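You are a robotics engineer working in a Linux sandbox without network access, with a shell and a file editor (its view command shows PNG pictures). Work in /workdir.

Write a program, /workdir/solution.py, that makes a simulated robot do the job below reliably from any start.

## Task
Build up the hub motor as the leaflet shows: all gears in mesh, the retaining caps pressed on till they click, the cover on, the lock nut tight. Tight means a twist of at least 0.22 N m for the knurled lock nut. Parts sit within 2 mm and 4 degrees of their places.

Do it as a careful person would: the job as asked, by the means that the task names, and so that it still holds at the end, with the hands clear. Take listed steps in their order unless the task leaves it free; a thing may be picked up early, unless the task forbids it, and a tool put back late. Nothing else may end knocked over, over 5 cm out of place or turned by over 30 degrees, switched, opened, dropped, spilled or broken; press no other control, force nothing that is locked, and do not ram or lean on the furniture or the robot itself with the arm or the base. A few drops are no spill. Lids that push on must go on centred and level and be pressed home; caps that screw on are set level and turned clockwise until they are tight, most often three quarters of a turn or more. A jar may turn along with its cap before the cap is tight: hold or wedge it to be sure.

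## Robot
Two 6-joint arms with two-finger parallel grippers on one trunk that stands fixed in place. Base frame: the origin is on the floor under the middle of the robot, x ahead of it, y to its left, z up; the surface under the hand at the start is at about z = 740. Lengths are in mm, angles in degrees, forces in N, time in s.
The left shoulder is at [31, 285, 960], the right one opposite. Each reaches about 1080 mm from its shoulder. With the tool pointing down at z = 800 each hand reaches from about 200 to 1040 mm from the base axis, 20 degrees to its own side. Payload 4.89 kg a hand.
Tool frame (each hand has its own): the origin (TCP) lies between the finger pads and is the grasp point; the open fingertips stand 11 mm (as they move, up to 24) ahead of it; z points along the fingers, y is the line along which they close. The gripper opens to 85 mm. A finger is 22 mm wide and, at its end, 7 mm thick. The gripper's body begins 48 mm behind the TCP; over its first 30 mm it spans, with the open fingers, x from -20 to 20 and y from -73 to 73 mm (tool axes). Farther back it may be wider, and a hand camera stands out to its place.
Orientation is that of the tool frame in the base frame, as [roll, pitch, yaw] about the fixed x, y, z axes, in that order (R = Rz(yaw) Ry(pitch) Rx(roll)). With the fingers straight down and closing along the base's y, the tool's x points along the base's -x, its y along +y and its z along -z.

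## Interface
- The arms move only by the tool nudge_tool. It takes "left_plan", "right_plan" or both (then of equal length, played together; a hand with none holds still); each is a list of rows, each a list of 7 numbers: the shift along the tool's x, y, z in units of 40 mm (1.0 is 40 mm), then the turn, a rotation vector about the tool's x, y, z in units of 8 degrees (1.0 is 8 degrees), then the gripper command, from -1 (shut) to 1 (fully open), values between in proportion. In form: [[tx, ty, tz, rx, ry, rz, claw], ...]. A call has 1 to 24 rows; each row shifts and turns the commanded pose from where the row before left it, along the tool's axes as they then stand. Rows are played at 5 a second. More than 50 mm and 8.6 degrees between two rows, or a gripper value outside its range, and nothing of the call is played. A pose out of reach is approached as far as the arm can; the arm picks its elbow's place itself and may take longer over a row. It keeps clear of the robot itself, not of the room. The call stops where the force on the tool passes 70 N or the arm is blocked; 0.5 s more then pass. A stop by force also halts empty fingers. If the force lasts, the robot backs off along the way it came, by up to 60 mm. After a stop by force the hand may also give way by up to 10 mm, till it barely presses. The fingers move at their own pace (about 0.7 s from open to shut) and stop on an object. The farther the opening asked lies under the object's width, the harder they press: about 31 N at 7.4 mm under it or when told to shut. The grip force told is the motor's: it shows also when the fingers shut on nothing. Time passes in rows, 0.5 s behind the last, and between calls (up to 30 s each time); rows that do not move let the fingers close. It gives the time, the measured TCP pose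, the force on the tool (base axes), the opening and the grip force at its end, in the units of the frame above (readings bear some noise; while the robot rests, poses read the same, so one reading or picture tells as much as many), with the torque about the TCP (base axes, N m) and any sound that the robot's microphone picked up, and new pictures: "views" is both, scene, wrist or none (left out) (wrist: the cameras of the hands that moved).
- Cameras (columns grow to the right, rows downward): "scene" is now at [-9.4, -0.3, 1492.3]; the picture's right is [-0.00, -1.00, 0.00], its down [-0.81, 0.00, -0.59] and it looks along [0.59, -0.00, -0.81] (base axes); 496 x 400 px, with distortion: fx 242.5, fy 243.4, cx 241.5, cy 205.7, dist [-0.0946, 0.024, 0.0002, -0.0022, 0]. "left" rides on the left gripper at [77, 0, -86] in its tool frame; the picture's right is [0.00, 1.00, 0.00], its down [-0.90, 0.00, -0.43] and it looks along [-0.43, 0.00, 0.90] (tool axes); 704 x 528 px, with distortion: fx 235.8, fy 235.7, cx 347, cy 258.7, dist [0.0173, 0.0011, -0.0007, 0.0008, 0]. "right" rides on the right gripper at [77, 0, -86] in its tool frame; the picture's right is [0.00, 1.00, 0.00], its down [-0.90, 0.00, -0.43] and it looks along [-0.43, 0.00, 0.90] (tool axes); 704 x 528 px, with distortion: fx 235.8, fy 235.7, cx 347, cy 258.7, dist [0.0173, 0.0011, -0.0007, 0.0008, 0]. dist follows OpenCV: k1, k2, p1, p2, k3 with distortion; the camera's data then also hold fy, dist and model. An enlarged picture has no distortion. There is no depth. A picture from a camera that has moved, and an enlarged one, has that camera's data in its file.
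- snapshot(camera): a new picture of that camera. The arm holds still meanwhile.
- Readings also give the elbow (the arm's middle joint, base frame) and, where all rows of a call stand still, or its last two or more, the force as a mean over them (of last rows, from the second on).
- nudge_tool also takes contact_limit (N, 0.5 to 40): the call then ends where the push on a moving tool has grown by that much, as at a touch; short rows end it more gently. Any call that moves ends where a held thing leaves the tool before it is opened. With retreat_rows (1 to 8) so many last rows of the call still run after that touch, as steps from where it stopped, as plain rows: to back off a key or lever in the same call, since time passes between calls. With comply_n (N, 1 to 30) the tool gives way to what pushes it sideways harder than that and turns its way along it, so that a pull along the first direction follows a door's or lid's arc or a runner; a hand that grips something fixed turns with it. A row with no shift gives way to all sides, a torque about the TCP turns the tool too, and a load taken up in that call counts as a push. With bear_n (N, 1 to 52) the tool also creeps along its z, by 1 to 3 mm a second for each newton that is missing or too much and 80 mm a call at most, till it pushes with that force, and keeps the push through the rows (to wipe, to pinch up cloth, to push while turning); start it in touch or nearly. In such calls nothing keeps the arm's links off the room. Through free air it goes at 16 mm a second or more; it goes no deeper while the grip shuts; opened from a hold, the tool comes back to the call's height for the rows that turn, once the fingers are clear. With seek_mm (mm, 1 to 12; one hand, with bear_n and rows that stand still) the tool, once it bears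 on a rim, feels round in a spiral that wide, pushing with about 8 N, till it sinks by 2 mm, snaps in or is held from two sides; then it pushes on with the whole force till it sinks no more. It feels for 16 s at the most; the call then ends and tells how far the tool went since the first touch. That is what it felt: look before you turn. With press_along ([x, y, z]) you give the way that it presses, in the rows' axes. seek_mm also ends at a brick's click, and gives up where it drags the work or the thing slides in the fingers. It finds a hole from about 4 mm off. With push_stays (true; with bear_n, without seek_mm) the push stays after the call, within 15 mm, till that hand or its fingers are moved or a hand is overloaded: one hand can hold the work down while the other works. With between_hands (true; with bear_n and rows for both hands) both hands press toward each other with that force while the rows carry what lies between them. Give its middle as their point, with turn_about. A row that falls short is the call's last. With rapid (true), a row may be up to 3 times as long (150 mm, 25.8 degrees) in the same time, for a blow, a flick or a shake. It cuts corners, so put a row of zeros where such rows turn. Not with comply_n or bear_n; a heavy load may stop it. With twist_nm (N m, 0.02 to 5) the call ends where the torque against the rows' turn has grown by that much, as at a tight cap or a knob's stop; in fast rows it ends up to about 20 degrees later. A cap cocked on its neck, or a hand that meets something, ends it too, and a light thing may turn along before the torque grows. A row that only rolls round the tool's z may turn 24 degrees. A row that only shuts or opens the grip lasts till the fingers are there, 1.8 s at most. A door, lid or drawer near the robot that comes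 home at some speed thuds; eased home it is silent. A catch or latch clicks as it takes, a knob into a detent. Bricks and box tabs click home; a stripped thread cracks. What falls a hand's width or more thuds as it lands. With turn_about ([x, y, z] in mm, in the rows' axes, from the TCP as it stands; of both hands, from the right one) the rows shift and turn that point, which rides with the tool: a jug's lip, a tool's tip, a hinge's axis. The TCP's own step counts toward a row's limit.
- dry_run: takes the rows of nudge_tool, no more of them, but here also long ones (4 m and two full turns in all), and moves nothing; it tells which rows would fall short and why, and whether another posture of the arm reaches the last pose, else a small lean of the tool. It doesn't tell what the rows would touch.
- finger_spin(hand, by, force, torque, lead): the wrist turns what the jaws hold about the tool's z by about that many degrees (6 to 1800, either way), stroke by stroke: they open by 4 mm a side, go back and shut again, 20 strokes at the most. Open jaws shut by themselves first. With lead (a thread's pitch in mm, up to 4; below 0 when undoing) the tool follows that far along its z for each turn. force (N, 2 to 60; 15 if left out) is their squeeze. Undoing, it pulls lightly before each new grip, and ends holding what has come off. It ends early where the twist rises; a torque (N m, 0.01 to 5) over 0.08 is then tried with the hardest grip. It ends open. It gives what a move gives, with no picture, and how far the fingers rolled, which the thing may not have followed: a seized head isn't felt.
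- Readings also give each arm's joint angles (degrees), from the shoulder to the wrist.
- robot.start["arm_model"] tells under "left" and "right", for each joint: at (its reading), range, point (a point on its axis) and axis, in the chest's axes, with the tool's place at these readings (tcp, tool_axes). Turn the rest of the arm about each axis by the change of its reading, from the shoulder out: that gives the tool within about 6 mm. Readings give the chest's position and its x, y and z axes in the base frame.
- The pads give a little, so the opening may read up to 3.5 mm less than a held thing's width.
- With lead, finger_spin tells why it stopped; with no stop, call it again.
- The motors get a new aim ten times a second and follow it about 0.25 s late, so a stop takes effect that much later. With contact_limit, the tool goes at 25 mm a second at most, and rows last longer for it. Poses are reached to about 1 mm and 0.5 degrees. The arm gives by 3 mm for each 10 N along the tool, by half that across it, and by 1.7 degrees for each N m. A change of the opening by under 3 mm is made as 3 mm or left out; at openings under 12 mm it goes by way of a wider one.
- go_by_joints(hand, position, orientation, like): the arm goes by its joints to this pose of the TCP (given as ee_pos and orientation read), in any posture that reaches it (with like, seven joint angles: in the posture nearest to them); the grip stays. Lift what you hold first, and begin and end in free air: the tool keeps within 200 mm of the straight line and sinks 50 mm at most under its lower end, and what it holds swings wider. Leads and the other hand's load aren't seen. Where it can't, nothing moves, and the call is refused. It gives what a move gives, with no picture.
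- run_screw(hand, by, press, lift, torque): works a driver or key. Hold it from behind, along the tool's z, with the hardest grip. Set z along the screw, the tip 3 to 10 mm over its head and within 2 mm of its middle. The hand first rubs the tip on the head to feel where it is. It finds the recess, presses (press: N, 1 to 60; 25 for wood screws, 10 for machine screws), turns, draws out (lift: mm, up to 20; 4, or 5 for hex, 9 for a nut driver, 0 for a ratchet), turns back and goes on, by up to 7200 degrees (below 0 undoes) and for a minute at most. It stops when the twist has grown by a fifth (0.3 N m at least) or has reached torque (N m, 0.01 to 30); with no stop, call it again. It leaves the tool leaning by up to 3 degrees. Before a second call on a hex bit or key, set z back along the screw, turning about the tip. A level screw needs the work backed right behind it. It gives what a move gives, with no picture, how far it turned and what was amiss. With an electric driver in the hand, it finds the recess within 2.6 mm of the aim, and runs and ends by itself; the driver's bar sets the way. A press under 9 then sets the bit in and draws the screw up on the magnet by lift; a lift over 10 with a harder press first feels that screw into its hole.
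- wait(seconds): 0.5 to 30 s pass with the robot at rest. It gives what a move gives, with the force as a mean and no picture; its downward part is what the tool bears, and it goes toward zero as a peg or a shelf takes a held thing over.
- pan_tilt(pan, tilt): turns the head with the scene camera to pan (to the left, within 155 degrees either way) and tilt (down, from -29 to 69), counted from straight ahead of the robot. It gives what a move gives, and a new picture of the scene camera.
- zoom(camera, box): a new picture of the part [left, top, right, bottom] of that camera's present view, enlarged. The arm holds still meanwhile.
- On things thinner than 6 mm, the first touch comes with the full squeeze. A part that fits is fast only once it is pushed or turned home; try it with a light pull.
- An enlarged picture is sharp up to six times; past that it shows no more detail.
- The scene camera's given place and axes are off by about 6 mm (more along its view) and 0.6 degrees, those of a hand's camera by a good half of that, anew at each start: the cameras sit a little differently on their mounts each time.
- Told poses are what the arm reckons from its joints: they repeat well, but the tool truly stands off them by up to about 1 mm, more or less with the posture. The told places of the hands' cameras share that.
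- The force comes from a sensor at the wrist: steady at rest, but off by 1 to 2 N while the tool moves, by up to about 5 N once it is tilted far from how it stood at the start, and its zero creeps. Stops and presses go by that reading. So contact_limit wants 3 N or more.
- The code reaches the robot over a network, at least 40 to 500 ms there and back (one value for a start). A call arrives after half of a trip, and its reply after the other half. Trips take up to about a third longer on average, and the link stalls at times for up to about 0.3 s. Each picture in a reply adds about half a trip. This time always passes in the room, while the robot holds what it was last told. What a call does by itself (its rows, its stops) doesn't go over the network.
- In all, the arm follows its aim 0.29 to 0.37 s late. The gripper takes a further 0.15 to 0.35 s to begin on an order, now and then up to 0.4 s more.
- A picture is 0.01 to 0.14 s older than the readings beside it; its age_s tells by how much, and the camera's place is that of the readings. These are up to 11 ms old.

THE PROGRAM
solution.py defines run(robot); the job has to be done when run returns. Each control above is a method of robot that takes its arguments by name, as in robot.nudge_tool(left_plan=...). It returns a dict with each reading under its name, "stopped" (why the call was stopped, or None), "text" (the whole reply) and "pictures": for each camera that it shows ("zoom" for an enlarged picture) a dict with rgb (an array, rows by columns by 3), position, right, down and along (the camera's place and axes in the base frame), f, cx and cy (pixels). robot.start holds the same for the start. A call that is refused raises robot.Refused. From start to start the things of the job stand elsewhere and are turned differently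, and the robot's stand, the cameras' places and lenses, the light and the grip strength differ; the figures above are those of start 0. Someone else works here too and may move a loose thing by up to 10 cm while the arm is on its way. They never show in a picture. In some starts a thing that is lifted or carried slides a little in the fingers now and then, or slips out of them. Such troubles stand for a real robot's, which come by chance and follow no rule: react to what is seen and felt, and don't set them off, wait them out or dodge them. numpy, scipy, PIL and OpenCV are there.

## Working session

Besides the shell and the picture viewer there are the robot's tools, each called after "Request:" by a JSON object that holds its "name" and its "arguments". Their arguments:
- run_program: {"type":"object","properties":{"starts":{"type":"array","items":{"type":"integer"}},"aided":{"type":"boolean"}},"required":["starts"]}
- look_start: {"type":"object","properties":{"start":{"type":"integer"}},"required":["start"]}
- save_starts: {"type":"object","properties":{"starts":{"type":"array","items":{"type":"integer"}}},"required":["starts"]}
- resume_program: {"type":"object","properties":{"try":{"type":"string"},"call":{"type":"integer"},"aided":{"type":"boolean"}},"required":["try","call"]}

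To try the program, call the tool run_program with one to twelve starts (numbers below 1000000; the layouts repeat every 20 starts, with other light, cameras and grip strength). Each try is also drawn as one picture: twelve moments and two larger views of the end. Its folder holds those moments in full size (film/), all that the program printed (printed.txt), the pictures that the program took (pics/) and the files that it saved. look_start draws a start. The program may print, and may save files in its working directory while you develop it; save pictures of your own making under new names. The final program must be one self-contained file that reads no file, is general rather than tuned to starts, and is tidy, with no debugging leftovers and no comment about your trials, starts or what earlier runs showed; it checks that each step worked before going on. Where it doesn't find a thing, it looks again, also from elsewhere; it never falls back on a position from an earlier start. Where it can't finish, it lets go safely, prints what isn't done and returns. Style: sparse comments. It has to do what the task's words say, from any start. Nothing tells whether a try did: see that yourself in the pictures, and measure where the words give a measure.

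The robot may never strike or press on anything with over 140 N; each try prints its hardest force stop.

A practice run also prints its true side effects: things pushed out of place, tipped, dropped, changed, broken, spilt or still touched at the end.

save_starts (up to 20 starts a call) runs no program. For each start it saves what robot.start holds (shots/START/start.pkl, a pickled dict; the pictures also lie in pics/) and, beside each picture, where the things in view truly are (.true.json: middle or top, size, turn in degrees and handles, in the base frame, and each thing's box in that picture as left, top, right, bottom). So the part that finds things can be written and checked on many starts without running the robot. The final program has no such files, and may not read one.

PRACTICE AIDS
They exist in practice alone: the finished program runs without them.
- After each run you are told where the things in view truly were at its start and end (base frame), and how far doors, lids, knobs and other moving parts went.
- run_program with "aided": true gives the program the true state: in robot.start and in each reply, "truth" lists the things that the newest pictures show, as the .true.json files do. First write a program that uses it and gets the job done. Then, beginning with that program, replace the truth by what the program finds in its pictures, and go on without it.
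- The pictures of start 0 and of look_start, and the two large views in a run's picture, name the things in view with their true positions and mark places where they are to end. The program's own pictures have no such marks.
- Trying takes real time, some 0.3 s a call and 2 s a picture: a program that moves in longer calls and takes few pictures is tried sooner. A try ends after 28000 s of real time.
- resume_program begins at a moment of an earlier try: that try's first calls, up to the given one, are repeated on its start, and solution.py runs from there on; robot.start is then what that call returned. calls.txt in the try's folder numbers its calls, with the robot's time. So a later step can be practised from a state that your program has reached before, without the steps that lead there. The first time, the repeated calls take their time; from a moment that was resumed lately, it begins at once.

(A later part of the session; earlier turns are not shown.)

```bash
cd /workdir && ls -la . dev tmp runs | head -120 && cat build.py && cat dev/a_vision.py
```

```text
.:
total 72
drwxr-xr-x  8 agent agent  4096 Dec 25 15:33 .
drwxr-xr-x 22 root  root   4096 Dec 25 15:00 ..
-rw-r--r--  1 agent agent   337 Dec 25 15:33 build.py
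drwxr-xr-x  2 agent agent  4096 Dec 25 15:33 dev
drwxr-xr-x  2 agent agent  4096 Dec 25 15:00 pics
drwxr-xr-x 23 agent agent  4096 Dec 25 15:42 runs
drwxr-xr-x 22 agent agent  4096 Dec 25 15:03 shots
-rw-r--r--  1 agent agent 34469 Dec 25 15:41 solution.py
drwxr-xr-x  3 agent agent  4096 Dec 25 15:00 start0
drwxr-xr-x  2 agent agent  4096 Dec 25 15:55 tmp

dev:
total 92
drwxr-xr-x 2 agent agent  4096 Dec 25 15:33 .
drwxr-xr-x 8 agent agent  4096 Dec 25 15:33 ..
-rw-r--r-- 1 agent agent 15179 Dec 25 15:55 a_vision.py
-rw-r--r-- 1 agent agent  4148 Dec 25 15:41 b_motion.py
-rw-r--r-- 1 agent agent  2403 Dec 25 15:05 base0.py
-rw-r--r-- 1 agent agent 14160 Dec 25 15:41 c_task.py
-rw-r--r-- 1 agent agent  4936 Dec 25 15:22 fit0.py
-rw-r--r-- 1 agent agent  1435 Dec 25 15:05 t1.py
-rw-r--r-- 1 agent agent  1027 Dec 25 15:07 t2.py
-rw-r--r-- 1 agent agent  1150 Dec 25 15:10 t3.py
-rw-r--r-- 1 agent agent  2635 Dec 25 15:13 t4.py
-rw-r--r-- 1 agent agent  1336 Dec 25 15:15 t5.py
-rw-r--r-- 1 agent agent  1116 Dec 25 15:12 v0.py
-rw-r--r-- 1 agent agent  1885 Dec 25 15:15 v1.py
-rw-r--r-- 1 agent agent  1557 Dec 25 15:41 z_debug.py

runs:
total 92
drwxr-xr-x 23 agent agent 4096 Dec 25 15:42 .
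drwxr-xr-x  8 agent agent 4096 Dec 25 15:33 ..
drwxr-xr-x  4 agent agent 4096 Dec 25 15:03 002_start0
drwxr-xr-x  4 agent agent 4096 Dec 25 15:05 003_start0
drwxr-xr-x  4 agent agent 4096 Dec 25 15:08 004_start0
drwxr-xr-x  4 agent agent 4096 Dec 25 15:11 005_start0
drwxr-xr-x  4 agent agent 4096 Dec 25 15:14 006_start0
drwxr-xr-x  4 agent agent 4096 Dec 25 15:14 006_start1
drwxr-xr-x  4 agent agent 4096 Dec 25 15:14 006_start16
drwxr-xr-x  4 agent agent 4096 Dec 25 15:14 006_start2
drwxr-xr-x  4 agent agent 4096 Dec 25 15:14 006_start5
drwxr-xr-x  4 agent agent 4096 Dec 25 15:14 006_start9
drwxr-xr-x  4 agent agent 4096 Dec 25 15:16 007_start2
drwxr-xr-x  4 agent agent 4096 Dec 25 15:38 008_start0
drwxr-xr-x  4 agent agent 4096 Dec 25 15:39 008_start1
drwxr-xr-x  4 agent agent 4096 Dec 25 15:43 009_start2
drwxr-xr-x  4 agent agent 4096 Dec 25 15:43 009_start3
drwxr-xr-x  4 agent agent 4096 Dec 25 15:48 009_start4
drwxr-xr-x  4 agent agent 4096 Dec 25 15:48 009_start5
drwxr-xr-x  4 agent agent 4096 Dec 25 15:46 009_start6
drwxr-xr-x  4 agent agent 4096 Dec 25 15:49 009_start7
drwxr-xr-x  4 agent agent 4096 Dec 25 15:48 009_start8
drwxr-xr-x  4 agent agent 4096 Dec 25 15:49 009_start9

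tmp:
total 13188
drwxr-xr-x 2 agent agent    4096 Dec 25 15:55 .
drwxr-xr-x 8 agent agent    4096 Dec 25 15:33 ..
-rw-r--r-- 1 agent agent 2390627 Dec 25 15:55 a.png
-rw-r--r-- 1 agent agent 2860283 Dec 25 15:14 b.png
-rw-r--r-- 1 agent agent 1807230 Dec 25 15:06 c.png
-rw-r--r-- 1 agent agent    1910 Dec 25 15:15 cal.pkl
-rw-r--r-- 1 agent agent    2213 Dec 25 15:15 cal.py
-rw-r--r-- 1 agent agent    1565 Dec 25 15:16 cal2.py
-rw-r--r-- 1 agent agent    1910 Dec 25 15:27 cal3.pkl
-rw-r--r-- 1 agent agent    1354 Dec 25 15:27 cal3.py
-rw-r--r-- 1 agent agent     981 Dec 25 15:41 cal4.py
-rw-r--r-- 1 agent agent     760 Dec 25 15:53 cov.py
-rw-r--r-- 1 agent agent 2199321 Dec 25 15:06 d.png
-rw-r--r-- 1 agent agent     809 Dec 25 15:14 data.py
-rw-r--r-- 1 agent agent    1047 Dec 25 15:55 dbg.py
-rw-r--r-- 1 agent agent    4107 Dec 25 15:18 det.py
-rw-r--r-- 1 agent agent    2179 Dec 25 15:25 det2.py
-rw-r--r-- 1 agent agent    1375 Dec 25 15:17 feat.py
-rw-r--r-- 1 agent agent    1391 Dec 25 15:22 fine.py
-rw-r--r-- 1 agent agent    1112 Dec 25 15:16 geo.py
-rw-r--r-- 1 agent agent     439 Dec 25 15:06 grid.py
-rw-r--r-- 1 agent agent    1278 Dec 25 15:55 hold.py
-rw-r--r-- 1 agent agent     912 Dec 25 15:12 hub0.py
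-rw-r--r-- 1 agent agent 2126079 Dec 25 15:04 m0.png
-rw-r--r-- 1 agent agent 1995778 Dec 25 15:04 m1.png
-rw-r--r-- 1 agent agent     870 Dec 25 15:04 mont.py
-rw-r--r-- 1 agent agent     819 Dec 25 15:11 outl.py
-rw-r--r-- 1 agent agent    1139 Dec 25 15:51 radii.py
-rw-r--r-- 1 agent agent    1028 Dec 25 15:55 rec.py
-rw-r--r-- 1 agent agent     935 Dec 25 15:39 show.py
-rw-r--r-- 1 agent agent    1216 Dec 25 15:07 tri.py
-rw-r--r-- 1 agent agent     893 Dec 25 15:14 x.py
import sys,re
final='final' in sys.argv
s=''.join(open(f'dev/{n}.py').read() for n in ['a_vision','b_motion','c_task']+([] if final else ['z_debug']))
if final: s=''.join(l for l in s.splitlines(True) if not l.rstrip().endswith('#D'))
open('solution.py','w').write(s); compile(s,'solution.py','exec'); print(len(s.splitlines()),'lines')
"""Builds up the hub motor: ring gear, sun gear, bearings, planets, caps, cover and lock nut."""
from collections import namedtuple

import cv2
import numpy as np
from scipy import ndimage
from scipy.optimize import least_squares
from scipy.spatial.transform import Rotation

UP = np.array([0.0, 0.0, 1.0])

# The hub, in mm; heights count from its plate.
PLATE_OVER_TABLE = 62.0
PLATE_R, LIP_H = 56.7, 1.5
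PIN_CIRCLE, PIN_H, AXLE_H = 31.5, 20.0, 56.0

# A round edge of a part: radius, depth under the top, the tone that steps there and the sign of that
# step going outward, the way from the top face to it (0: not by the face), and the half of it that
# shows (1 far, -1 near, 0 all).
Edge = namedtuple('Edge', 'r depth tone sign way side')
Teeth = namedtuple('Teeth', 'n face root mid way')
# Height, radius, width in the jaws, reach of the fingertips under the top, and height of the seat.
Part = namedtuple('Part', 'name height r width depth seat edges teeth')
RING = Part('ring gear', 12, 56, 9, 9, 0,
            (Edge(55.9, 0.6, 'pale', -1, 0, 1), Edge(55.55, 0, 'pale', -1, 0, -1)), Teeth(66, 53.3, 51.4, 50.3, -1))
SUN = Part('sun gear', 18, 15, 29.5, 12, 0, (Edge(6.96, 0, 'lum', 1, -1, 0),), Teeth(18, 9.5, 11.54, 12.7, 1))
BEARING = Part('ball bearing', 13, 11, 22, 10, 0,
               (Edge(6.07, 0, 'red', 1, 0, 1), Edge(6.07, 0.3, 'red', 1, 0, -1),
                Edge(9.13, 0.3, 'red', -1, 0, 1), Edge(9.13, 0, 'red', -1, 0, -1)), None)
PLANET = Part('planet gear', 14, 19.5, 38.7, 9, 0, (Edge(12.0, 0, 'lum', 1, -1, 0),), Teeth(24, 14.2, 16.05, 17.1, 1))
CAP = Part('retaining cap', 9, 13, 26, 7, 14.2,
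           (Edge(12.61, 0.6, 'lum', 1, 0, 1), Edge(12.77, 8.9, 'lum', 1, 0, -1)), None)
COVER = Part('side cover', 41, 63, 35, 13, 2.8,
             (Edge(17.47, 0, 'lum', -1, 0, 0), Edge(62.4, 16.1, 'pale', -1, 0, 0)), None)
NUT = Part('lock nut', 12, 15, 30, 9, 43.8, (Edge(7.13, 0, 'lum', 1, -1, 0), Edge(13.93, 0, 'pale', -1, 1, 0)), None)

Pose = namedtuple('Pose', 'top axis phase support')
Sighting = namedtuple('Sighting', 'part xy score')


def rays(degrees):
    a = np.radians(degrees)
    return np.stack([np.cos(a), np.sin(a), 0 * a], -1)


def circle(n):
    return rays(np.arange(n) * 360 / n)


def wrap(a, period=360.0):
    return (a + period / 2) % period - period / 2


def tilt_of(axis):
    return np.degrees(np.arccos(min(1.0, abs(axis[2]))))


def tone(rgb, name):
    r, g, b = np.moveaxis(np.log(rgb + 10), -1, 0)
    return {'lum': (r + g + b) / 3, 'pale': b - r, 'red': r - g}[name]


class View:
    """A picture with its camera; `fix` is the camera's shift and turn on its mount."""

    def __init__(self, picture, fix=np.zeros(6)):
        self.image = cv2.GaussianBlur(picture['rgb'].astype('f4'), (0, 0), 0.8)
        self.told_pos = np.array(picture['position'], float)
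        self.told_axes = np.array([picture[k] for k in ('right', 'down', 'along')], float).T
        self.f = np.array([picture['f'], picture.get('fy') or picture['f']])
        self.c = np.array([picture['cx'], picture['cy']])
        self.dist = picture.get('dist')
        self.correct(fix)

    def correct(self, fix):
        self.pos = self.told_pos + self.told_axes @ fix[:3]
        self.axes = self.told_axes @ Rotation.from_rotvec(fix[3:], degrees=True).as_matrix()

    def slopes(self, points):
        q = (points - self.pos) @ self.axes
        return q[..., :2] / np.maximum(q[..., 2:], 1e-3)

    def project(self, points):
        s = self.slopes(points)
        if self.dist is not None:
            r2 = np.minimum((s ** 2).sum(-1, keepdims=True), 4)
            s = s * (1 + r2 * (self.dist[0] + r2 * self.dist[1]))
        return s * self.f + self.c

    def sample(self, points):
        uv = self.project(points).astype('f4')
        return cv2.remap(self.image, uv[..., 0], uv[..., 1], cv2.INTER_LINEAR, borderValue=(np.nan,) * 3)

    def radii(self, pixels, centre, axis=UP):
        """How far from `centre` these pixels lie in the plane through it."""
        d = np.c_[(pixels - self.c) / self.f, np.ones(len(pixels))] @ self.axes.T
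        hits = self.pos + d * (((centre - self.pos) @ axis) / (d @ axis))[:, None]
        return np.linalg.norm(hits - centre, axis=1)


def grid(centre, half, res):
    gx, gy = (np.arange(-int(h / res), int(h / res) + 1) * res for h in np.broadcast_to(half, 2))
    return centre + np.stack(np.broadcast_arrays(gx[:, None], gy[None, :], 0.0), -1)


def around(plane, r, n=12):
    """The map as it is r cells away, in each of n directions."""
    return np.stack([np.roll(plane, tuple(-np.round(r * u[:2]).astype(int)), (0, 1)) for u in circle(n)])


def spot_hub(view, z):
    """The bright plate within its dark lip: rough middle and score."""
    points = grid(np.array([600.0, 0.0, z]), (330, 450), 3.0)
    lum = tone(view.sample(points), 'lum')
    step = np.nan_to_num(around(lum, 17, 24) - around(lum, 20.7, 24))
    score = np.sort(step, 0)[2:12].mean(0)
    return points[np.unravel_index(score.argmax(), score.shape)], score.max()


def colours(view, points, hub):
    """Maps of how the colour differs from the bare table's, and where the table can be seen."""
    log = np.log(view.sample(points) + 6)
    sx, sy = np.moveaxis(view.slopes(points), -1, 0)
    seen = np.isfinite(log[..., 0]) & ((sy < 0.12) | (abs(sx) < 0.24) & (sy < 0.6))
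    for r, h in ((80, -50), (80, -25), (80, -10), (66, 2), (66, 30), (20, 45), (18, 68)):
        k = (view.pos[2] - points[0, 0, 2]) / (view.pos[2] - hub[2] - h)
        seen &= np.linalg.norm(points[..., :2] - view.pos[:2] - k * (hub - view.pos)[:2], axis=-1) > k * r
    rg, gb = log[..., 0] - log[..., 1], log[..., 1] - log[..., 2]
    wood = seen & (rg + gb >= np.percentile((rg + gb)[seen], 30))
    lum, rg, gb = (np.where(seen, m - np.median(m[wood]), 0) for m in (log[..., 1], rg, gb))
    return dict(lum=lum, pale=-(rg + gb) / 0.42, red=(rg - np.maximum(gb, 0)) / 0.35, gold=(gb - rg / 2) / 0.5,
                other=np.hypot(rg, gb) / 0.3, seen=seen)


def spot_parts(view, centre, half, hub):
    """Loose parts on the table, a test for places in clear view, and points on the leaflet's foot."""
    res = 1.25
    points = grid(np.r_[centre[:2], hub[2] - PLATE_OVER_TABLE + 13], half, res)
    low, high = colours(view, points, hub), colours(view, points + 14 * UP, hub)

    def at(name, r, maps=low):
        return around(maps[name], r / res)

    def all_round(*rings):
        return np.partition(np.minimum(np.min(rings, 0), 1), 4, axis=0)[:4].mean(0)

    def some(ring):
        return np.clip(ring, 0, 1).mean(0)

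    def clutter(r, maps=low):
        return np.clip(np.sort(at('other', r, maps), 0)[8] - 0.25, 0, 1)

    darker = np.clip((np.median(at('lum', 22), 0) - at('lum', 5).max(0)) / 0.5, 0, 1)
    bored = np.clip((at('lum', 14) - at('lum', 8.5)).mean(0) / 0.2, 0, 1)
    scores = {
        RING: all_round(at('pale', 53.5)) - clutter(63) - clutter(35),
        SUN: (all_round(at('gold', 9.5)) + some(at('gold', 4)) + some(at('gold', 13))) / 2.4
        - some(at('gold', 22)) - clutter(26),
        BEARING: all_round(at('red', 7.6)) - clutter(20) - np.clip(low['red'] - 0.5, 0, 1),
        PLANET: all_round(at('pale', 14.5) / 0.55) * bored - clutter(29),
        CAP: all_round(at('pale', 9), at('pale', 4)) * darker - clutter(22) - 0.3 * some(at('pale', 16)),
        COVER: all_round(at('pale', 30, high), at('pale', 59, high)) - 0.5 * some(at('pale', 67, high))
        - 0.5 * clutter(76, high),
        NUT: all_round(at('pale', 9.5), at('pale', 12)) - clutter(19)
        - np.clip(at('pale', 2.5).mean(0) - 0.4, 0, 1),
    }
    peaks = []
    for part, score in scores.items():
        score = cv2.GaussianBlur(score.astype('f4'), (0, 0), 0.8)
        for at_peak in zip(*np.nonzero((score == ndimage.maximum_filter(score, 25)) & (score > 0.35))):
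            peaks.append(Sighting(part, points[at_peak][:2], float(score[at_peak])))
    found = []
    for s in sorted(peaks, key=lambda s: -s.score):
        if all(np.linalg.norm(s.xy - t.xy) > 20 or RING in (s.part, t.part) and s.part != t.part for t in found):
            found.append(s)

    margin = ndimage.distance_transform_edt(np.pad(low['seen'], 1))[1:-1, 1:-1] * res

    def in_view(s):
        i, j = np.round((s.xy - points[0, 0, :2]) / res).astype(int)
        return 0 <= i < margin.shape[0] and 0 <= j < margin.shape[1] and margin[i, j] > s.part.r + 8

    paper = (low['pale'] > 0.3) & (low['lum'] > -0.4) & (points[..., 0] > hub[0] + 130)
    paper = cv2.morphologyEx(paper.astype('u1'), cv2.MORPH_CLOSE, np.ones((3, 3)))
    paper = cv2.morphologyEx(paper, cv2.MORPH_OPEN, np.ones((3, 45)), borderValue=0)
    first = paper.argmax(0)
    foot = [points[i, j] for j, i in enumerate(first) if i > 3 and low['seen'][i - 3, j]]
    foot = [view.pos + (p - view.pos) * (1 + 13 / (view.pos[2] - p[2])) for p in foot[::4]]
    return found, in_view, foot


def arc(view, centre, side, n):
    u = circle(n)
    away = (centre - view.pos)[:2]
    return u[side * (u[:, :2] @ away) >= 0.15 * abs(side) * np.linalg.norm(away)]


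def locate(view, edges, top, reach):
    """The best match of round edges within `reach` of `top`, at its height."""
    res = 0.5 if edges[0].r > 30 else 0.25
    m = int(reach / res)
    score = 0
    for e in edges:
        plane = tone(view.sample(grid(top - e.depth * UP, reach + e.r + 2, res)), e.tone)
        gx, gy = (np.nan_to_num(g) / 0.02 for g in np.gradient(cv2.GaussianBlur(plane, (0, 0), 1.0)))
        for u in arc(view, top, e.side, 72):
            i, j = len(plane) // 2 - m + np.round(u[:2] * e.r / res).astype(int)
            x, y = (g[i:i + 2 * m + 1, j:j + 2 * m + 1] for g in (gx, gy))
            score = score + np.tanh(e.sign * (x * u[0] + y * u[1])) - 0.5 * np.tanh(abs(x * u[1] - y * u[0]))
    i, j = np.unravel_index(score.argmax(), score.shape)
    return top + [(i - m) * res, (j - m) * res, 0]


def edge_pixels(view, edge, top, frame, spokes, reach):
    """Where the edge crosses each spoke: the first step away from the top face, or the strongest."""
    u = spokes @ frame.T
    step = (edge.way or 1) * (0.12 if edge.r > 30 else 0.06)
    m = int(reach / abs(step)) + 3
    r = edge.r + np.arange(-m, m + 1) * step
    centre = top - edge.depth * frame[:, 2]
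    across = np.cross(frame[:, 2], u)[:, None]
    rgb = np.mean([view.sample(centre + k * across + u[:, None] * r[:, None]) for k in np.linspace(-.35, .35, 5)], 0)
    level = np.log(rgb + 10) if edge.way else tone(rgb, edge.tone)
    slope = np.nan_to_num((level[:, 4:] - level[:, :-4]) / (4 * step))
    slope = np.sqrt((slope ** 2).mean(2)) if edge.way else edge.sign * slope
    before, mid, after = slope[:, :-2], slope[:, 1:-1], slope[:, 2:]
    least = np.maximum(0.15 if edge.way else 0.08, 0.15 * slope.max(1, keepdims=True))
    peak = (mid >= before) & (mid > after) & (mid > least)
    k = (peak if edge.way else peak * mid).argmax(1)
    before, mid, after = (a[np.arange(len(k)), k] for a in (before, mid, after))
    r = r[k + 3] + step * np.clip((before - after) / (2 * np.minimum(before - 2 * mid + after, -1e-6)), -1, 1)
    return view.project(centre + u * r[:, None])[peak.any(1)]


def tooth_phase(view, teeth, top, frame):
    """The bearing of one tooth, in degrees."""
    angles = np.arange(teeth.n * 12) * 30 / teeth.n
    u = (rays(angles) @ frame.T)[:, None]
    mid, face = (np.log(view.sample(top + u * (r + np.linspace(-0.4, 0.4, 5))[:, None]).mean(1) + 10)
                 for r in (teeth.mid, teeth.face))
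    alike = np.nan_to_num(np.exp(-((mid - face) ** 2).sum(1) / 0.03))
    return np.degrees(np.angle((alike * np.exp(1j * teeth.n * np.radians(angles))).sum())) / teeth.n


def refine(view, part, top, axis, slack):
    """Fits the part's edges; `slack` tells how far its height (mm) and tilt (degrees) are open."""
    def frame(x):
        return Rotation.from_rotvec([x[3], x[4], 0], degrees=True).as_matrix()

    def misfit(x):
        normal = frame(x)[:, 2]
        errors = [(view.radii(pixels, x[:3] - e.depth * normal, normal) - e.r) / (1 + e.r / 50) for e, pixels in found]
        return np.concatenate(errors + [0.1 * (x - guess)[2:] / max(slack, 1)])

    guess = np.r_[top, Rotation.align_vectors([axis], [UP])[0].as_rotvec(degrees=True)[:2]]
    x, phase, teeth = guess, 0.0, part.teeth
    for window in (1.3, 0.9, 0.6, 0.5):
        marks = [(e, arc(view, x[:3], e.side, 96)) for e in part.edges]
        if teeth and window < 1:
            phase = tooth_phase(view, teeth, x[:3], frame(x))
            gaps = rays(phase + (np.arange(teeth.n) + 0.5) * 360 / teeth.n).repeat(48 // teeth.n + 1, 0)
            marks.append((Edge(teeth.root, 0, 'lum', 0, teeth.way, 0), gaps))
        found = [(e, edge_pixels(view, e, x[:3], frame(x), spokes, window * (1 + e.r / 50))) for e, spokes in marks]
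        free = 5 if slack and window < 1 else 2
        fit = least_squares(lambda y: misfit(np.r_[y, x[free:]]), x[:free], loss='cauchy', f_scale=window / 6, max_nfev=20)
        x = np.r_[fit.x, x[free:]]
    support = np.exp(-(fit.fun[:-3] / 0.2) ** 2).sum() / sum(len(spokes) for _, spokes in marks)
    return Pose(x[:3], frame(x)[:, 2], phase, support)


def measure(view, part, top, reach, slack=0):
    """The pose of an upright part whose top is within `reach` of `top`."""
    top = locate(view, part.edges, top, reach)
    away = (top - view.pos) * [1, 1, 0]
    away /= np.linalg.norm(away)
    return max((refine(view, part, top + k * away, UP, slack) for k in (0, 1, -1)), key=lambda pose: pose.support)


def calibrate(views, hub):
    """The camera's place on its mount, the hub's middle and the misfit, from views of the plate's edge."""
    def misfit(x):
        centre, errors = np.r_[x[6:], hub[2]], []
        for view, pixels in zip(views, outlines):
            view.correct(x[:6])
            errors.append(np.maximum(view.radii(pixels, centre), view.radii(pixels, centre + LIP_H * UP)) - PLATE_R)
        return np.concatenate(errors)

    edge = Edge(PLATE_R, 0, 'lum', -1, 0, 0)
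    x = np.r_[np.zeros(6), hub[:2]]
    for reach, window in ((20, 8), (8, 4), (4, 2)):
        outlines = [edge_pixels(v, edge, locate(v, [edge], hub, reach), np.eye(3), circle(120), window) for v in views]
        x = least_squares(misfit, x, loss='soft_l1', f_scale=0.2).x
        hub, error = np.r_[x[6:], hub[2]], np.median(abs(misfit(x)))
    return x[:6], hub, error


def pin_angle(views, hub):
    """The bearing of a pin: where the outlines of all three match best."""
    angles = np.arange(-60, 60, 0.1)
    score = 0
    for view in views:
        for turn in (0, 120, 240):
            feet = hub + PIN_CIRCLE * rays(angles + turn)
            side = np.cross(feet - view.pos, UP)
            side /= np.linalg.norm(side, axis=1, keepdims=True)
            axis = feet[:, None] + np.linspace(2, PIN_H - 2, 9)[:, None] * UP
            for way in (1, -1):
                inner, outer = (tone(view.sample(axis + way * r * side[:, None]), 'lum') for r in (3.5, 4.5))
                score = score + np.tanh(np.nan_to_num(outer - inner) / 0.3).sum(1)
    return angles[ndimage.gaussian_filter1d(score, 4, mode='wrap').argmax()]
```

```bash
cd /workdir && cat dev/b_motion.py && cat dev/c_task.py && cat dev/z_debug.py
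```

```text
class Trouble(Exception):
    """A step that could not be done."""


def down(yaw):
    """Fingers down; at yaw 0 the camera is on the robot's side."""
    return Rotation.from_euler('z', yaw, degrees=True).as_matrix() @ np.diag([-1.0, 1.0, -1.0])


def tips(opening):
    """How far the fingertips stand ahead of the TCP."""
    return np.interp(opening, [0, 15, 30, 45, 60, 85], [23.8, 24.1, 23.4, 21.5, 18.9, 10.7])


class Arm:
    def __init__(self, robot, side):
        self.robot, self.side, self.sign = robot, side, 1 if side == 'left' else -1
        self.claw, self.fix, self.hub = 1.0, np.zeros(6), None
        self.read(robot.start)
        self.first = View(robot.start['pictures'][side]), self.pos, self.rot

    def read(self, reply):
        self.pos = np.array(reply[self.side + '_ee_pos'], float)
        self.rot = Rotation.from_euler('xyz', reply[self.side + '_orientation'], degrees=True).as_matrix()
        self.opening = reply[self.side + '_opening']
        self.force = np.array(reply[self.side + '_ft_force'], float)
        neutral = self.neutral(self.pos)
        self.yaw = neutral + wrap(np.degrees(np.arctan2(-self.rot[0, 1], self.rot[1, 1])) - neutral)
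        self.reply = reply
        return reply

    def distance(self, point):
        return np.hypot(point[0] - 60, point[1] - 420 * self.sign)

    def neutral(self, point):
        """The yaw at which the wrist is in the middle of its range over this point."""
        bearing = np.arctan2(point[1] - 420 * self.sign, point[0] - 60)
        return np.degrees(bearing + self.sign * np.arcsin(min(1, 133 / self.distance(point))))

    def play(self, rows, **options):
        """True if all rows ran."""
        for i in range(0, len(rows), 24):
            if self.read(self.robot.nudge_tool(**{self.side + '_plan': rows[i:i + 24]}, **options))['stopped']:
                log('stop', self.side, self.reply['stopped'][11:90], self.pos, self.force)  #D
                return False
        return True

    def still(self, n):
        return [[0.0] * 6 + [self.claw]] * n

    def move(self, pos, yaw=None, lean=None, step=40, settle=0, **options):
        """A straight move; `lean` tilts the tool from upright, and with no yaw it keeps its orientation."""
        shift = np.round(pos - self.pos)
        spin, tilt = 0.0, np.zeros(3)
        if yaw is not None:
            spin = np.round(2 * (yaw - self.yaw)) / 2
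            goal = down(self.yaw) if lean is None else down(self.yaw) @ lean
            tilt = Rotation.from_matrix(self.rot.T @ goal).as_rotvec(degrees=True)
            tilt = tilt * (abs(tilt) > 0.4)
        n = int(max(1, np.ceil(np.linalg.norm(shift) / step), np.ceil((abs(spin) + np.linalg.norm(tilt)) / 8)))
        rows, rot = [], self.rot
        for k in np.arange(1, n + 1) / n:
            after = (Rotation.from_euler('z', k * spin, degrees=True).as_matrix() @ self.rot
                     @ Rotation.from_rotvec(k * tilt, degrees=True).as_matrix())
            turn = Rotation.from_matrix(rot.T @ after).as_rotvec(degrees=True)
            rows.append(np.r_[rot.T @ shift / n / 40, turn / 8, self.claw].tolist())
            rot = after
        return self.play(rows + self.still(settle), **options)

    def rise(self, z, **options):
        return self.pos[2] > z - 1 or self.move(np.r_[self.pos[:2], z], **options)

    def grip(self, opening):
        self.claw = float(np.clip(opening / 42.5 - 1, -1, 1))
        self.play(self.still(3))

    def zoom(self, box):
        return View(self.robot.zoom(camera=self.side, box=[int(v) for v in box])['pictures']['zoom'], self.fix)

    def look(self, point, half):
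        """An enlarged view of what lies within `half` of a point."""
        view, pos, rot = self.first
        view.correct(self.fix)
        point = pos + rot @ self.rot.T @ (point - self.pos)
        height, width = view.image.shape[:2]
        size = np.clip(half * view.f[0] / ((point - view.pos) @ view.axes[:, 2]), 44, height / 2) * np.r_[width / height, 1]
        middle = np.clip(view.project(point), size, [width, height] - size)
        return self.zoom(np.r_[middle - size, middle + size])


Hold = namedtuple('Hold', 'offset lean phase')
TRAVEL = 190.0


def hand_hull(part, opening):
    """Points on the hand and on the camera's line of sight: tool x, tool y and height over the fingertips."""
    half = opening / 2
    corners = [(11, half, 0), (11, half + 7, 0), (0, half + 7, 0), (11, half + 13, 7), (0, half + 13, 7),
               (14, half + 22, 25), (16, half + 31, 45), (20, 0, 70), (20, 40, 70), (20, 73, 70), (55, 25, 105),
               (38, 25, 120)]
    points = [(sx * x, sy * y, h) for x, y, h in corners for sx in (1, -1) for sy in (1, -1)]
    points += [(x, y, 105) for x in (65, 82, 98) for y in (-14, 0, 14)]
    return np.array(points + [(15 + 62 * k, 0, 10 + 130 * k) for k in (0.2, 0.4, 0.6, 0.8)], float)


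class Job:
    def __init__(self, robot):
        self.robot = robot
        self.arms = [Arm(robot, 'left'), Arm(robot, 'right')]
        self.hub, self.pins = None, None
        self.sightings, self.foot, self.misses = [], np.zeros((0, 3)), []
        self.stack = 2.0

    def table(self, arm):
        return arm.hub[2] - PLATE_OVER_TABLE

    def park(self, arm):
        arm.rise(self.hub[2] + 130)
        arm.move(np.array([450, 450 * arm.sign, self.hub[2] + 257]), 0)

    def travel(self, arm, pos, yaw):
        """Takes an empty hand to a pose, over everything on the table and with the other hand away."""
        other = self.arms[arm is self.arms[0]]
        if other.pos[1] * other.sign < 440 or other.pos[2] < self.hub[2] + 250:
            self.park(other)
        safe = self.hub[2] - PLATE_OVER_TABLE + TRAVEL
        arm.rise(safe)
        arm.move(np.r_[pos[:2], max(safe, pos[2])], yaw, settle=2 * int(pos[2] >= safe))
        if pos[2] < safe:
            arm.move(pos, yaw, settle=2)

    def find_hub(self):
        z = 740 + PLATE_OVER_TABLE
        self.hub, score = max((spot_hub(View(p), z) for p in self.robot.start['pictures'].values()), key=lambda s: s[1])
        log('hub', self.hub, score)  #D

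    def learn_hub(self, arm):
        """Calibrates the hand's camera on the hub and feels the height of its axle."""
        hub, views = self.hub, []
        neutral = arm.neutral(hub)
        self.travel(arm, hub + 170 * UP, neutral)
        for turn, shift in ((0, (0, 0, 170)), (0, (50, 0, 130)), (0, (0, 60, 130)), (0, (0, -60, 130)),
                            (90, (0, 0, 95)), (-90, (0, 0, 95)), (0, (0, 0, 95))):
            arm.move(hub + shift, neutral + turn, settle=2)
            views.append(arm.look(hub + 10 * UP, 76))
        _, hub, _ = calibrate(views, hub)
        arm.grip(0)
        arm.move(hub + (AXLE_H + tips(0) + 10) * UP, neutral)
        arm.move(hub + (AXLE_H + tips(0) - 10) * UP, step=1, contact_limit=4)
        hub[2] = arm.pos[2] - tips(0) - AXLE_H
        arm.rise(hub[2] + 130)
        arm.grip(85)
        arm.fix, arm.hub, error = calibrate(views, hub)
        self.hub, self.pins = arm.hub, pin_angle(views, arm.hub) + np.array([0, 120, -120])
        log('cal', arm.side, arm.fix, arm.hub, error, self.pins[0])  #D

    def survey(self, arm, xy, height):
        """Looks down from over this place and brings the list of loose parts up to date."""
        self.travel(arm, np.r_[xy, self.table(arm) + height], 0)
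        if arm.claw < 1:
            arm.grip(85)
        view = arm.zoom([160, 30, 544, 318] if height > TRAVEL else [171, 60, 523, 324])
        record('survey', arm, RING, arm.pos, height=height)  #D
        found, in_view, foot = spot_parts(view, arm.pos + [15, 0, 0], (270, 380) if height > TRAVEL else (180, 220), arm.hub)
        self.foot = np.r_[self.foot, np.reshape(foot, (-1, 3))]
        found = [s for s in found if in_view(s) and s.xy[1] > -600 and self.leaflet_gap(np.r_[s.xy, 0][None])[0] > 5]
        self.sightings = found + [s for s in self.sightings if not in_view(s)
                                  and all(np.linalg.norm(s.xy - t.xy) > 15 for t in found)]
        log('survey', arm.side, arm.pos, [(s.part.name[:3], s.xy.round().tolist(), round(s.score, 2)) for s in found])  #D
        return found

    def leaflet_gap(self, points):
        """How far points (x, y, height over the table) are from the leaflet, which leans back."""
        behind = self.foot[abs(self.foot[:, 1] - self.hub[1]) < 150]
        if len(behind) < 5:
            return np.full(len(points), np.inf)
        foot = self.foot[abs(self.foot[:, 0] - np.median(behind[:, 0])) < 18]
        slope, x0 = np.polyfit(foot[:, 1], foot[:, 0], 1)
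        x, y, height = points.T
        return np.max([x0 + slope * y + 0.5 * height - x, foot[:, 1].min() - y, y - foot[:, 1].max()], 0)

    def gap(self, points, but):
        """The least room that points (x, y, height over the table) have, leaving out the part at `but`."""
        hub, turn = self.hub[:2], self.pins[0]
        posts = [(hub, 77, 60), (hub, 64, PLATE_OVER_TABLE + self.stack), (hub, 18, PLATE_OVER_TABLE + AXLE_H)]
        posts += [(hub + 71 * u[:2], 28, 21) for u in rays(turn + np.array([45, 135, 225, 315]))]
        posts += [(hub + 81 * u[:2], 15, 8) for u in rays(turn + np.array([0, 180]))]
        posts += [(s.xy, s.part.r, s.part.height) for s in self.sightings if np.linalg.norm(s.xy - but) > 12]
        gaps = [np.maximum(np.linalg.norm(points[:, :2] - xy, axis=1) - r, points[:, 2] - h) for xy, r, h in posts]
        return min(np.min(gaps), self.leaflet_gap(points).min())

    def find(self, part):
        """The hand to use and a fresh sighting of such a part."""
        def merit(s):
            return min(s.score, 0.8) - sum(0.15 for m in self.misses if m.part is part and np.linalg.norm(m.xy - s.xy) < 12)

        places = [(dx, dy) for dy in (200, -200, 400, -400) for dx in (-110, 70)]
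        for _ in range(24):
            known = [s for s in self.sightings if s.part is part and merit(s) > 0.3]
            if known:
                best = max(known, key=merit)
                arm = min(self.arms, key=lambda a: a.distance(best.xy))
                found = self.survey(arm, best.xy, TRAVEL)
                near = [s for s in found if s.part is part and merit(s) > 0.3 and np.linalg.norm(s.xy - best.xy) < 25]
                if near:
                    return arm, near[0]
                self.sightings = [s for s in self.sightings if s is not best]
            elif places:
                xy = self.hub[:2] + places.pop(0)
                self.survey(min(self.arms, key=lambda a: a.distance(xy)), xy, 320)
        raise Trouble(f'no {part.name} was found')

    def grasp_pose(self, part, top, yaw):
        aside = 52 * rays(yaw + 90) if part is RING else 0
        return top - aside + (tips(part.width) - part.depth) * UP

    def grasp_yaw(self, arm, part, top, yaws, liked):
        hull = hand_hull(part, part.width + 14)

        def merit(yaw):
            tip = self.grasp_pose(part, top, yaw) - (tips(part.width) + self.table(arm)) * UP
            return min(self.gap(tip + hull * [1, 1, -1] @ down(yaw).T, top[:2]), 14) - abs(yaw - liked) / 40

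        return max((y for y in yaws if abs(y - arm.neutral(top)) < 160), key=merit)

    def pick(self, part, liked):
        """Takes such a part from the table; returns the hand and the part's pose in it."""
        for _ in range(8):
            arm, seen = self.find(part)
            top = np.r_[seen.xy, self.table(arm) + part.height]
            yaw = self.grasp_yaw(arm, part, top, np.arange(-200, 200, 5), liked)
            arm.grip(part.width + 14)
            self.travel(arm, self.grasp_pose(part, top, yaw) + 32 * UP, yaw)
            pose = measure(arm.look(top, part.r + 14), part, top, 8)
            record('hover', arm, part, top)  #D
            log('hover', part.name, yaw, pose.top - top, pose.support)  #D
            if pose.support < 0.45:
                self.misses.append(seen)
                continue
            if part.teeth and part is not RING:
                pitch = 360 / part.teeth.n
                yaw += wrap(pose.phase + pitch / 2 - 90 - yaw, pitch)
            grasp = self.grasp_pose(part, pose.top, yaw)
            arm.move(grasp + 18 * UP, yaw)
            if not arm.move(grasp, step=3, contact_limit=5):
                continue
            arm.grip(0)
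            log('grip', part.name, arm.opening, arm.pos - grasp, arm.force)  #D
            if abs(arm.opening - part.width + 1) < 3.5:
                self.sightings = [s for s in self.sightings if s is not seen]
                offset = arm.rot.T @ (pose.top - arm.pos)
                offset[1] = 52 * (part is RING)
                return arm, Hold(offset, np.eye(3), pose.phase - arm.yaw)
            arm.grip(part.width + 14)
        raise Trouble(f'the {part.name} could not be picked up')

    def check_hold(self, arm, part, hold):
        top = arm.pos + arm.rot @ hold.offset
        pose = measure(arm.look(top, part.r + 14), part, top, 8, 3, 3)
        record('hold', arm, part, top, phase=hold.phase + arm.yaw)  #D
        axis = arm.rot.T @ pose.axis
        lean = Rotation.align_vectors([-UP], [axis])[0].as_matrix()
        log('hold', part.name, arm.opening, 'd', arm.rot.T @ (pose.top - top), 'axis', np.degrees(axis[:2]), 'sup', pose.support,  #D
            'phase', wrap(pose.phase - arm.yaw - hold.phase, 360 / part.teeth.n) if part.teeth else 0, arm.force)  #D
        return hold

    def bring(self, arm, hold, top, yaw, **options):
        return arm.move(top - down(yaw) @ hold.lean @ hold.offset, yaw, hold.lean, **options)

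    def carry(self, arm, part, hold, seat, yaw):
        top = arm.pos + arm.rot @ hold.offset
        low, high = self.table(arm) + 50 + part.height, arm.hub[2] + AXLE_H + 8 + part.height
        away = (top - arm.hub)[:2]
        distance = np.linalg.norm(away)
        near = arm.hub[:2] + away * min(1, (part.r + 125) / distance)
        self.check_hold(arm, part, hold)
        self.bring(arm, hold, np.r_[top[:2], low], arm.yaw, step=20)
        self.bring(arm, hold, np.r_[near, low], arm.yaw, settle=2)
        self.check_hold(arm, part, hold)
        self.bring(arm, hold, np.r_[near, high], arm.yaw)
        self.bring(arm, hold, np.r_[seat[:2], high], yaw, settle=2)

    def press(self, arm, top, opening, force, yaw):
        arm.rise(top[2] + tips(opening) + 10)
        arm.grip(opening)
        arm.move(top + (tips(opening) + 8) * UP, yaw)
        arm.move(top + (tips(opening) - 4) * UP, step=1, contact_limit=4)
        a = arm.pos[2] - tips(opening) - top[2]
        arm.play(arm.still(10), bear_n=force)
        log('press', a, arm.pos[2] - tips(opening) - top[2], arm.force)  #D
        arm.move(top + (tips(opening) + 8) * UP, yaw)

    def inspect(self, arm, part, seat, yaw):
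        arm.rise(arm.hub[2] + 95)
        arm.grip(85)
        arm.move(arm.hub + 95 * UP, yaw, settle=2)
        view = arm.look(arm.hub + 12 * UP, 70)
        record('inspect', arm, part, seat, pins=self.pins)  #D
        if part is not COVER and part is not NUT:
            ring = measure(view, RING, arm.hub + 12 * UP, 3)
            self.ring = ring.phase
            self.sun = tooth_phase(view, SUN.teeth, arm.hub + 18 * UP, np.eye(3))
            log('ring', ring.top - arm.hub, ring.phase, ring.support, 'sun', self.sun)  #D
        pose = measure(view, part, seat, 4, 3, 3)
        log('inspect', part.name, pose.top - seat, np.degrees(pose.axis[:2]), pose.phase, pose.support)  #D

    def fit(self, part, pin=None):
        yaw = self.pins[0] + 30 * (part is RING) if pin is None else wrap(pin, 180)
        arm, hold = self.pick(part, 0)
        seat = arm.hub + (part.seat + part.height) * UP + (0 if pin is None else PIN_CIRCLE * rays(pin))
        self.carry(arm, part, hold, seat, yaw)
        hold = self.check_hold(arm, part, hold)
        entry, release = {RING: (2, 0), SUN: (56, 7), BEARING: (20, 9), PLANET: (20, 6), CAP: (6, 2.2),
                          COVER: (26, 0), NUT: (12.5, 0)}[part]
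        if part is PLANET:
            fr = 66 * (pin - self.ring) / 360
            ring_yaw = yaw + wrap(pin - (fr + 0.5) * 15 - hold.phase - yaw, 15)
            fs = 18 * (pin - self.sun) / 360
            sun_yaw = ring_yaw + wrap(pin + (fs + 0.5) * 15 - hold.phase - ring_yaw, 15)
            log('mesh', ring_yaw, sun_yaw)  #D
            yaw = sun_yaw
        self.bring(arm, hold, seat + (entry + 4) * UP, yaw, settle=2)
        self.bring(arm, hold, seat + (entry + 4) * UP, yaw, settle=2)
        hold = self.check_hold(arm, part, hold)
        self.bring(arm, hold, seat + (entry + 4) * UP, yaw, settle=2)
        log('over', arm.pos + arm.rot @ hold.offset - seat, arm.force)  #D
        if part is PLANET:
            arm.move(arm.pos + (-10) * UP, step=1, contact_limit=6, settle=2)
            log('half', arm.pos + arm.rot @ hold.offset - seat, arm.force)  #D
            arm.move(arm.pos, ring_yaw, hold.lean, settle=2)
            yaw = ring_yaw
        now = (arm.pos + arm.rot @ hold.offset - seat)[2]
        arm.move(arm.pos + (release - 1.5 * (release == 0) - now) * UP, step=1.5, contact_limit=6)
        arm.play(arm.still(3))
        log('down', arm.pos + arm.rot @ hold.offset - seat, arm.force)  #D
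        arm.look(seat, part.r + 25)
        if part is NUT:
            for _ in range(3):
                arm.read(self.robot.finger_spin(hand=arm.side, by=1080, lead=2, torque=0.3, force=20))
                log('spin', arm.pos + arm.rot @ hold.offset - seat, arm.reply['stopped'], arm.reply.get('fingers rolled'), list(arm.reply))  #D
        else:
            arm.grip(part.width + 5)
        if part in (SUN, BEARING, PLANET, CAP, COVER):
            self.press(arm, seat, {SUN: 15, BEARING: 11, PLANET: 25, CAP: 0, COVER: 17}[part], 35 if part is CAP else 12, yaw)
        self.inspect(arm, part, seat, yaw)


def run(robot):
    job = Job(robot)
    job.find_hub()
    for arm in job.arms:
        job.learn_hub(arm)
        for dx in (-110, 70):
            job.survey(arm, job.hub[:2] + [dx, 200 * arm.sign], 320)
    job.fit(RING)
    job.fit(SUN)
    for part in (BEARING, PLANET, CAP):
        for pin in job.pins:
            job.fit(part, pin)
    job.fit(COVER)
    job.stack = 30
    job.fit(NUT)
    for arm in job.arms:
        job.park(arm)


CALLS = [0, 0.0]


def log(*things):
    def show(t):
        if isinstance(t, (float, np.floating)):
            return f'{t:.2f}'
        if isinstance(t, np.ndarray):
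            return '[' + ' '.join(f'{v:.2f}' for v in t.ravel()) + ']'
        return str(t)
    with open('log.txt', 'a') as f:
        f.write(f'#{CALLS[0]} t{CALLS[1]:.0f} ' + ' '.join(show(t) for t in things) + '\n')


LAST = {}


def record(kind, arm, part, top, **more):
    import json
    entry = dict(call=CALLS[0], kind=kind, side=arm.side, part=part.name, top=top, pos=arm.pos, rot=arm.rot, fix=arm.fix,
                 hub=arm.hub, opening=arm.opening, truth=LAST.get('truth'), **more)
    with open('records.txt', 'a') as f:
        f.write(json.dumps(entry, default=lambda a: a.tolist()) + '\n')


class Counted:
    def __init__(self, robot):
        self._robot = robot

    def __getattr__(self, name):
        thing = getattr(self._robot, name)
        if name in ('start', 'Refused'):
            return thing

        def call(**kw):
            reply = thing(**kw)
            CALLS[0] += 1
            LAST['truth'] = reply.get('truth')
            CALLS[1] = reply.get('time_s', CALLS[1])
            sounds = {k: v for k, v in reply.items() if 'sound' in k or 'heard' in k}
            if sounds:
                log('SOUND', sounds)
            with open('texts.txt', 'a') as f:
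                f.write(f'#{CALLS[0]} {name} {reply.get("text")}\n')
            return reply
        return call


plain_run = run


def run(robot):
    plain_run(Counted(robot))
```

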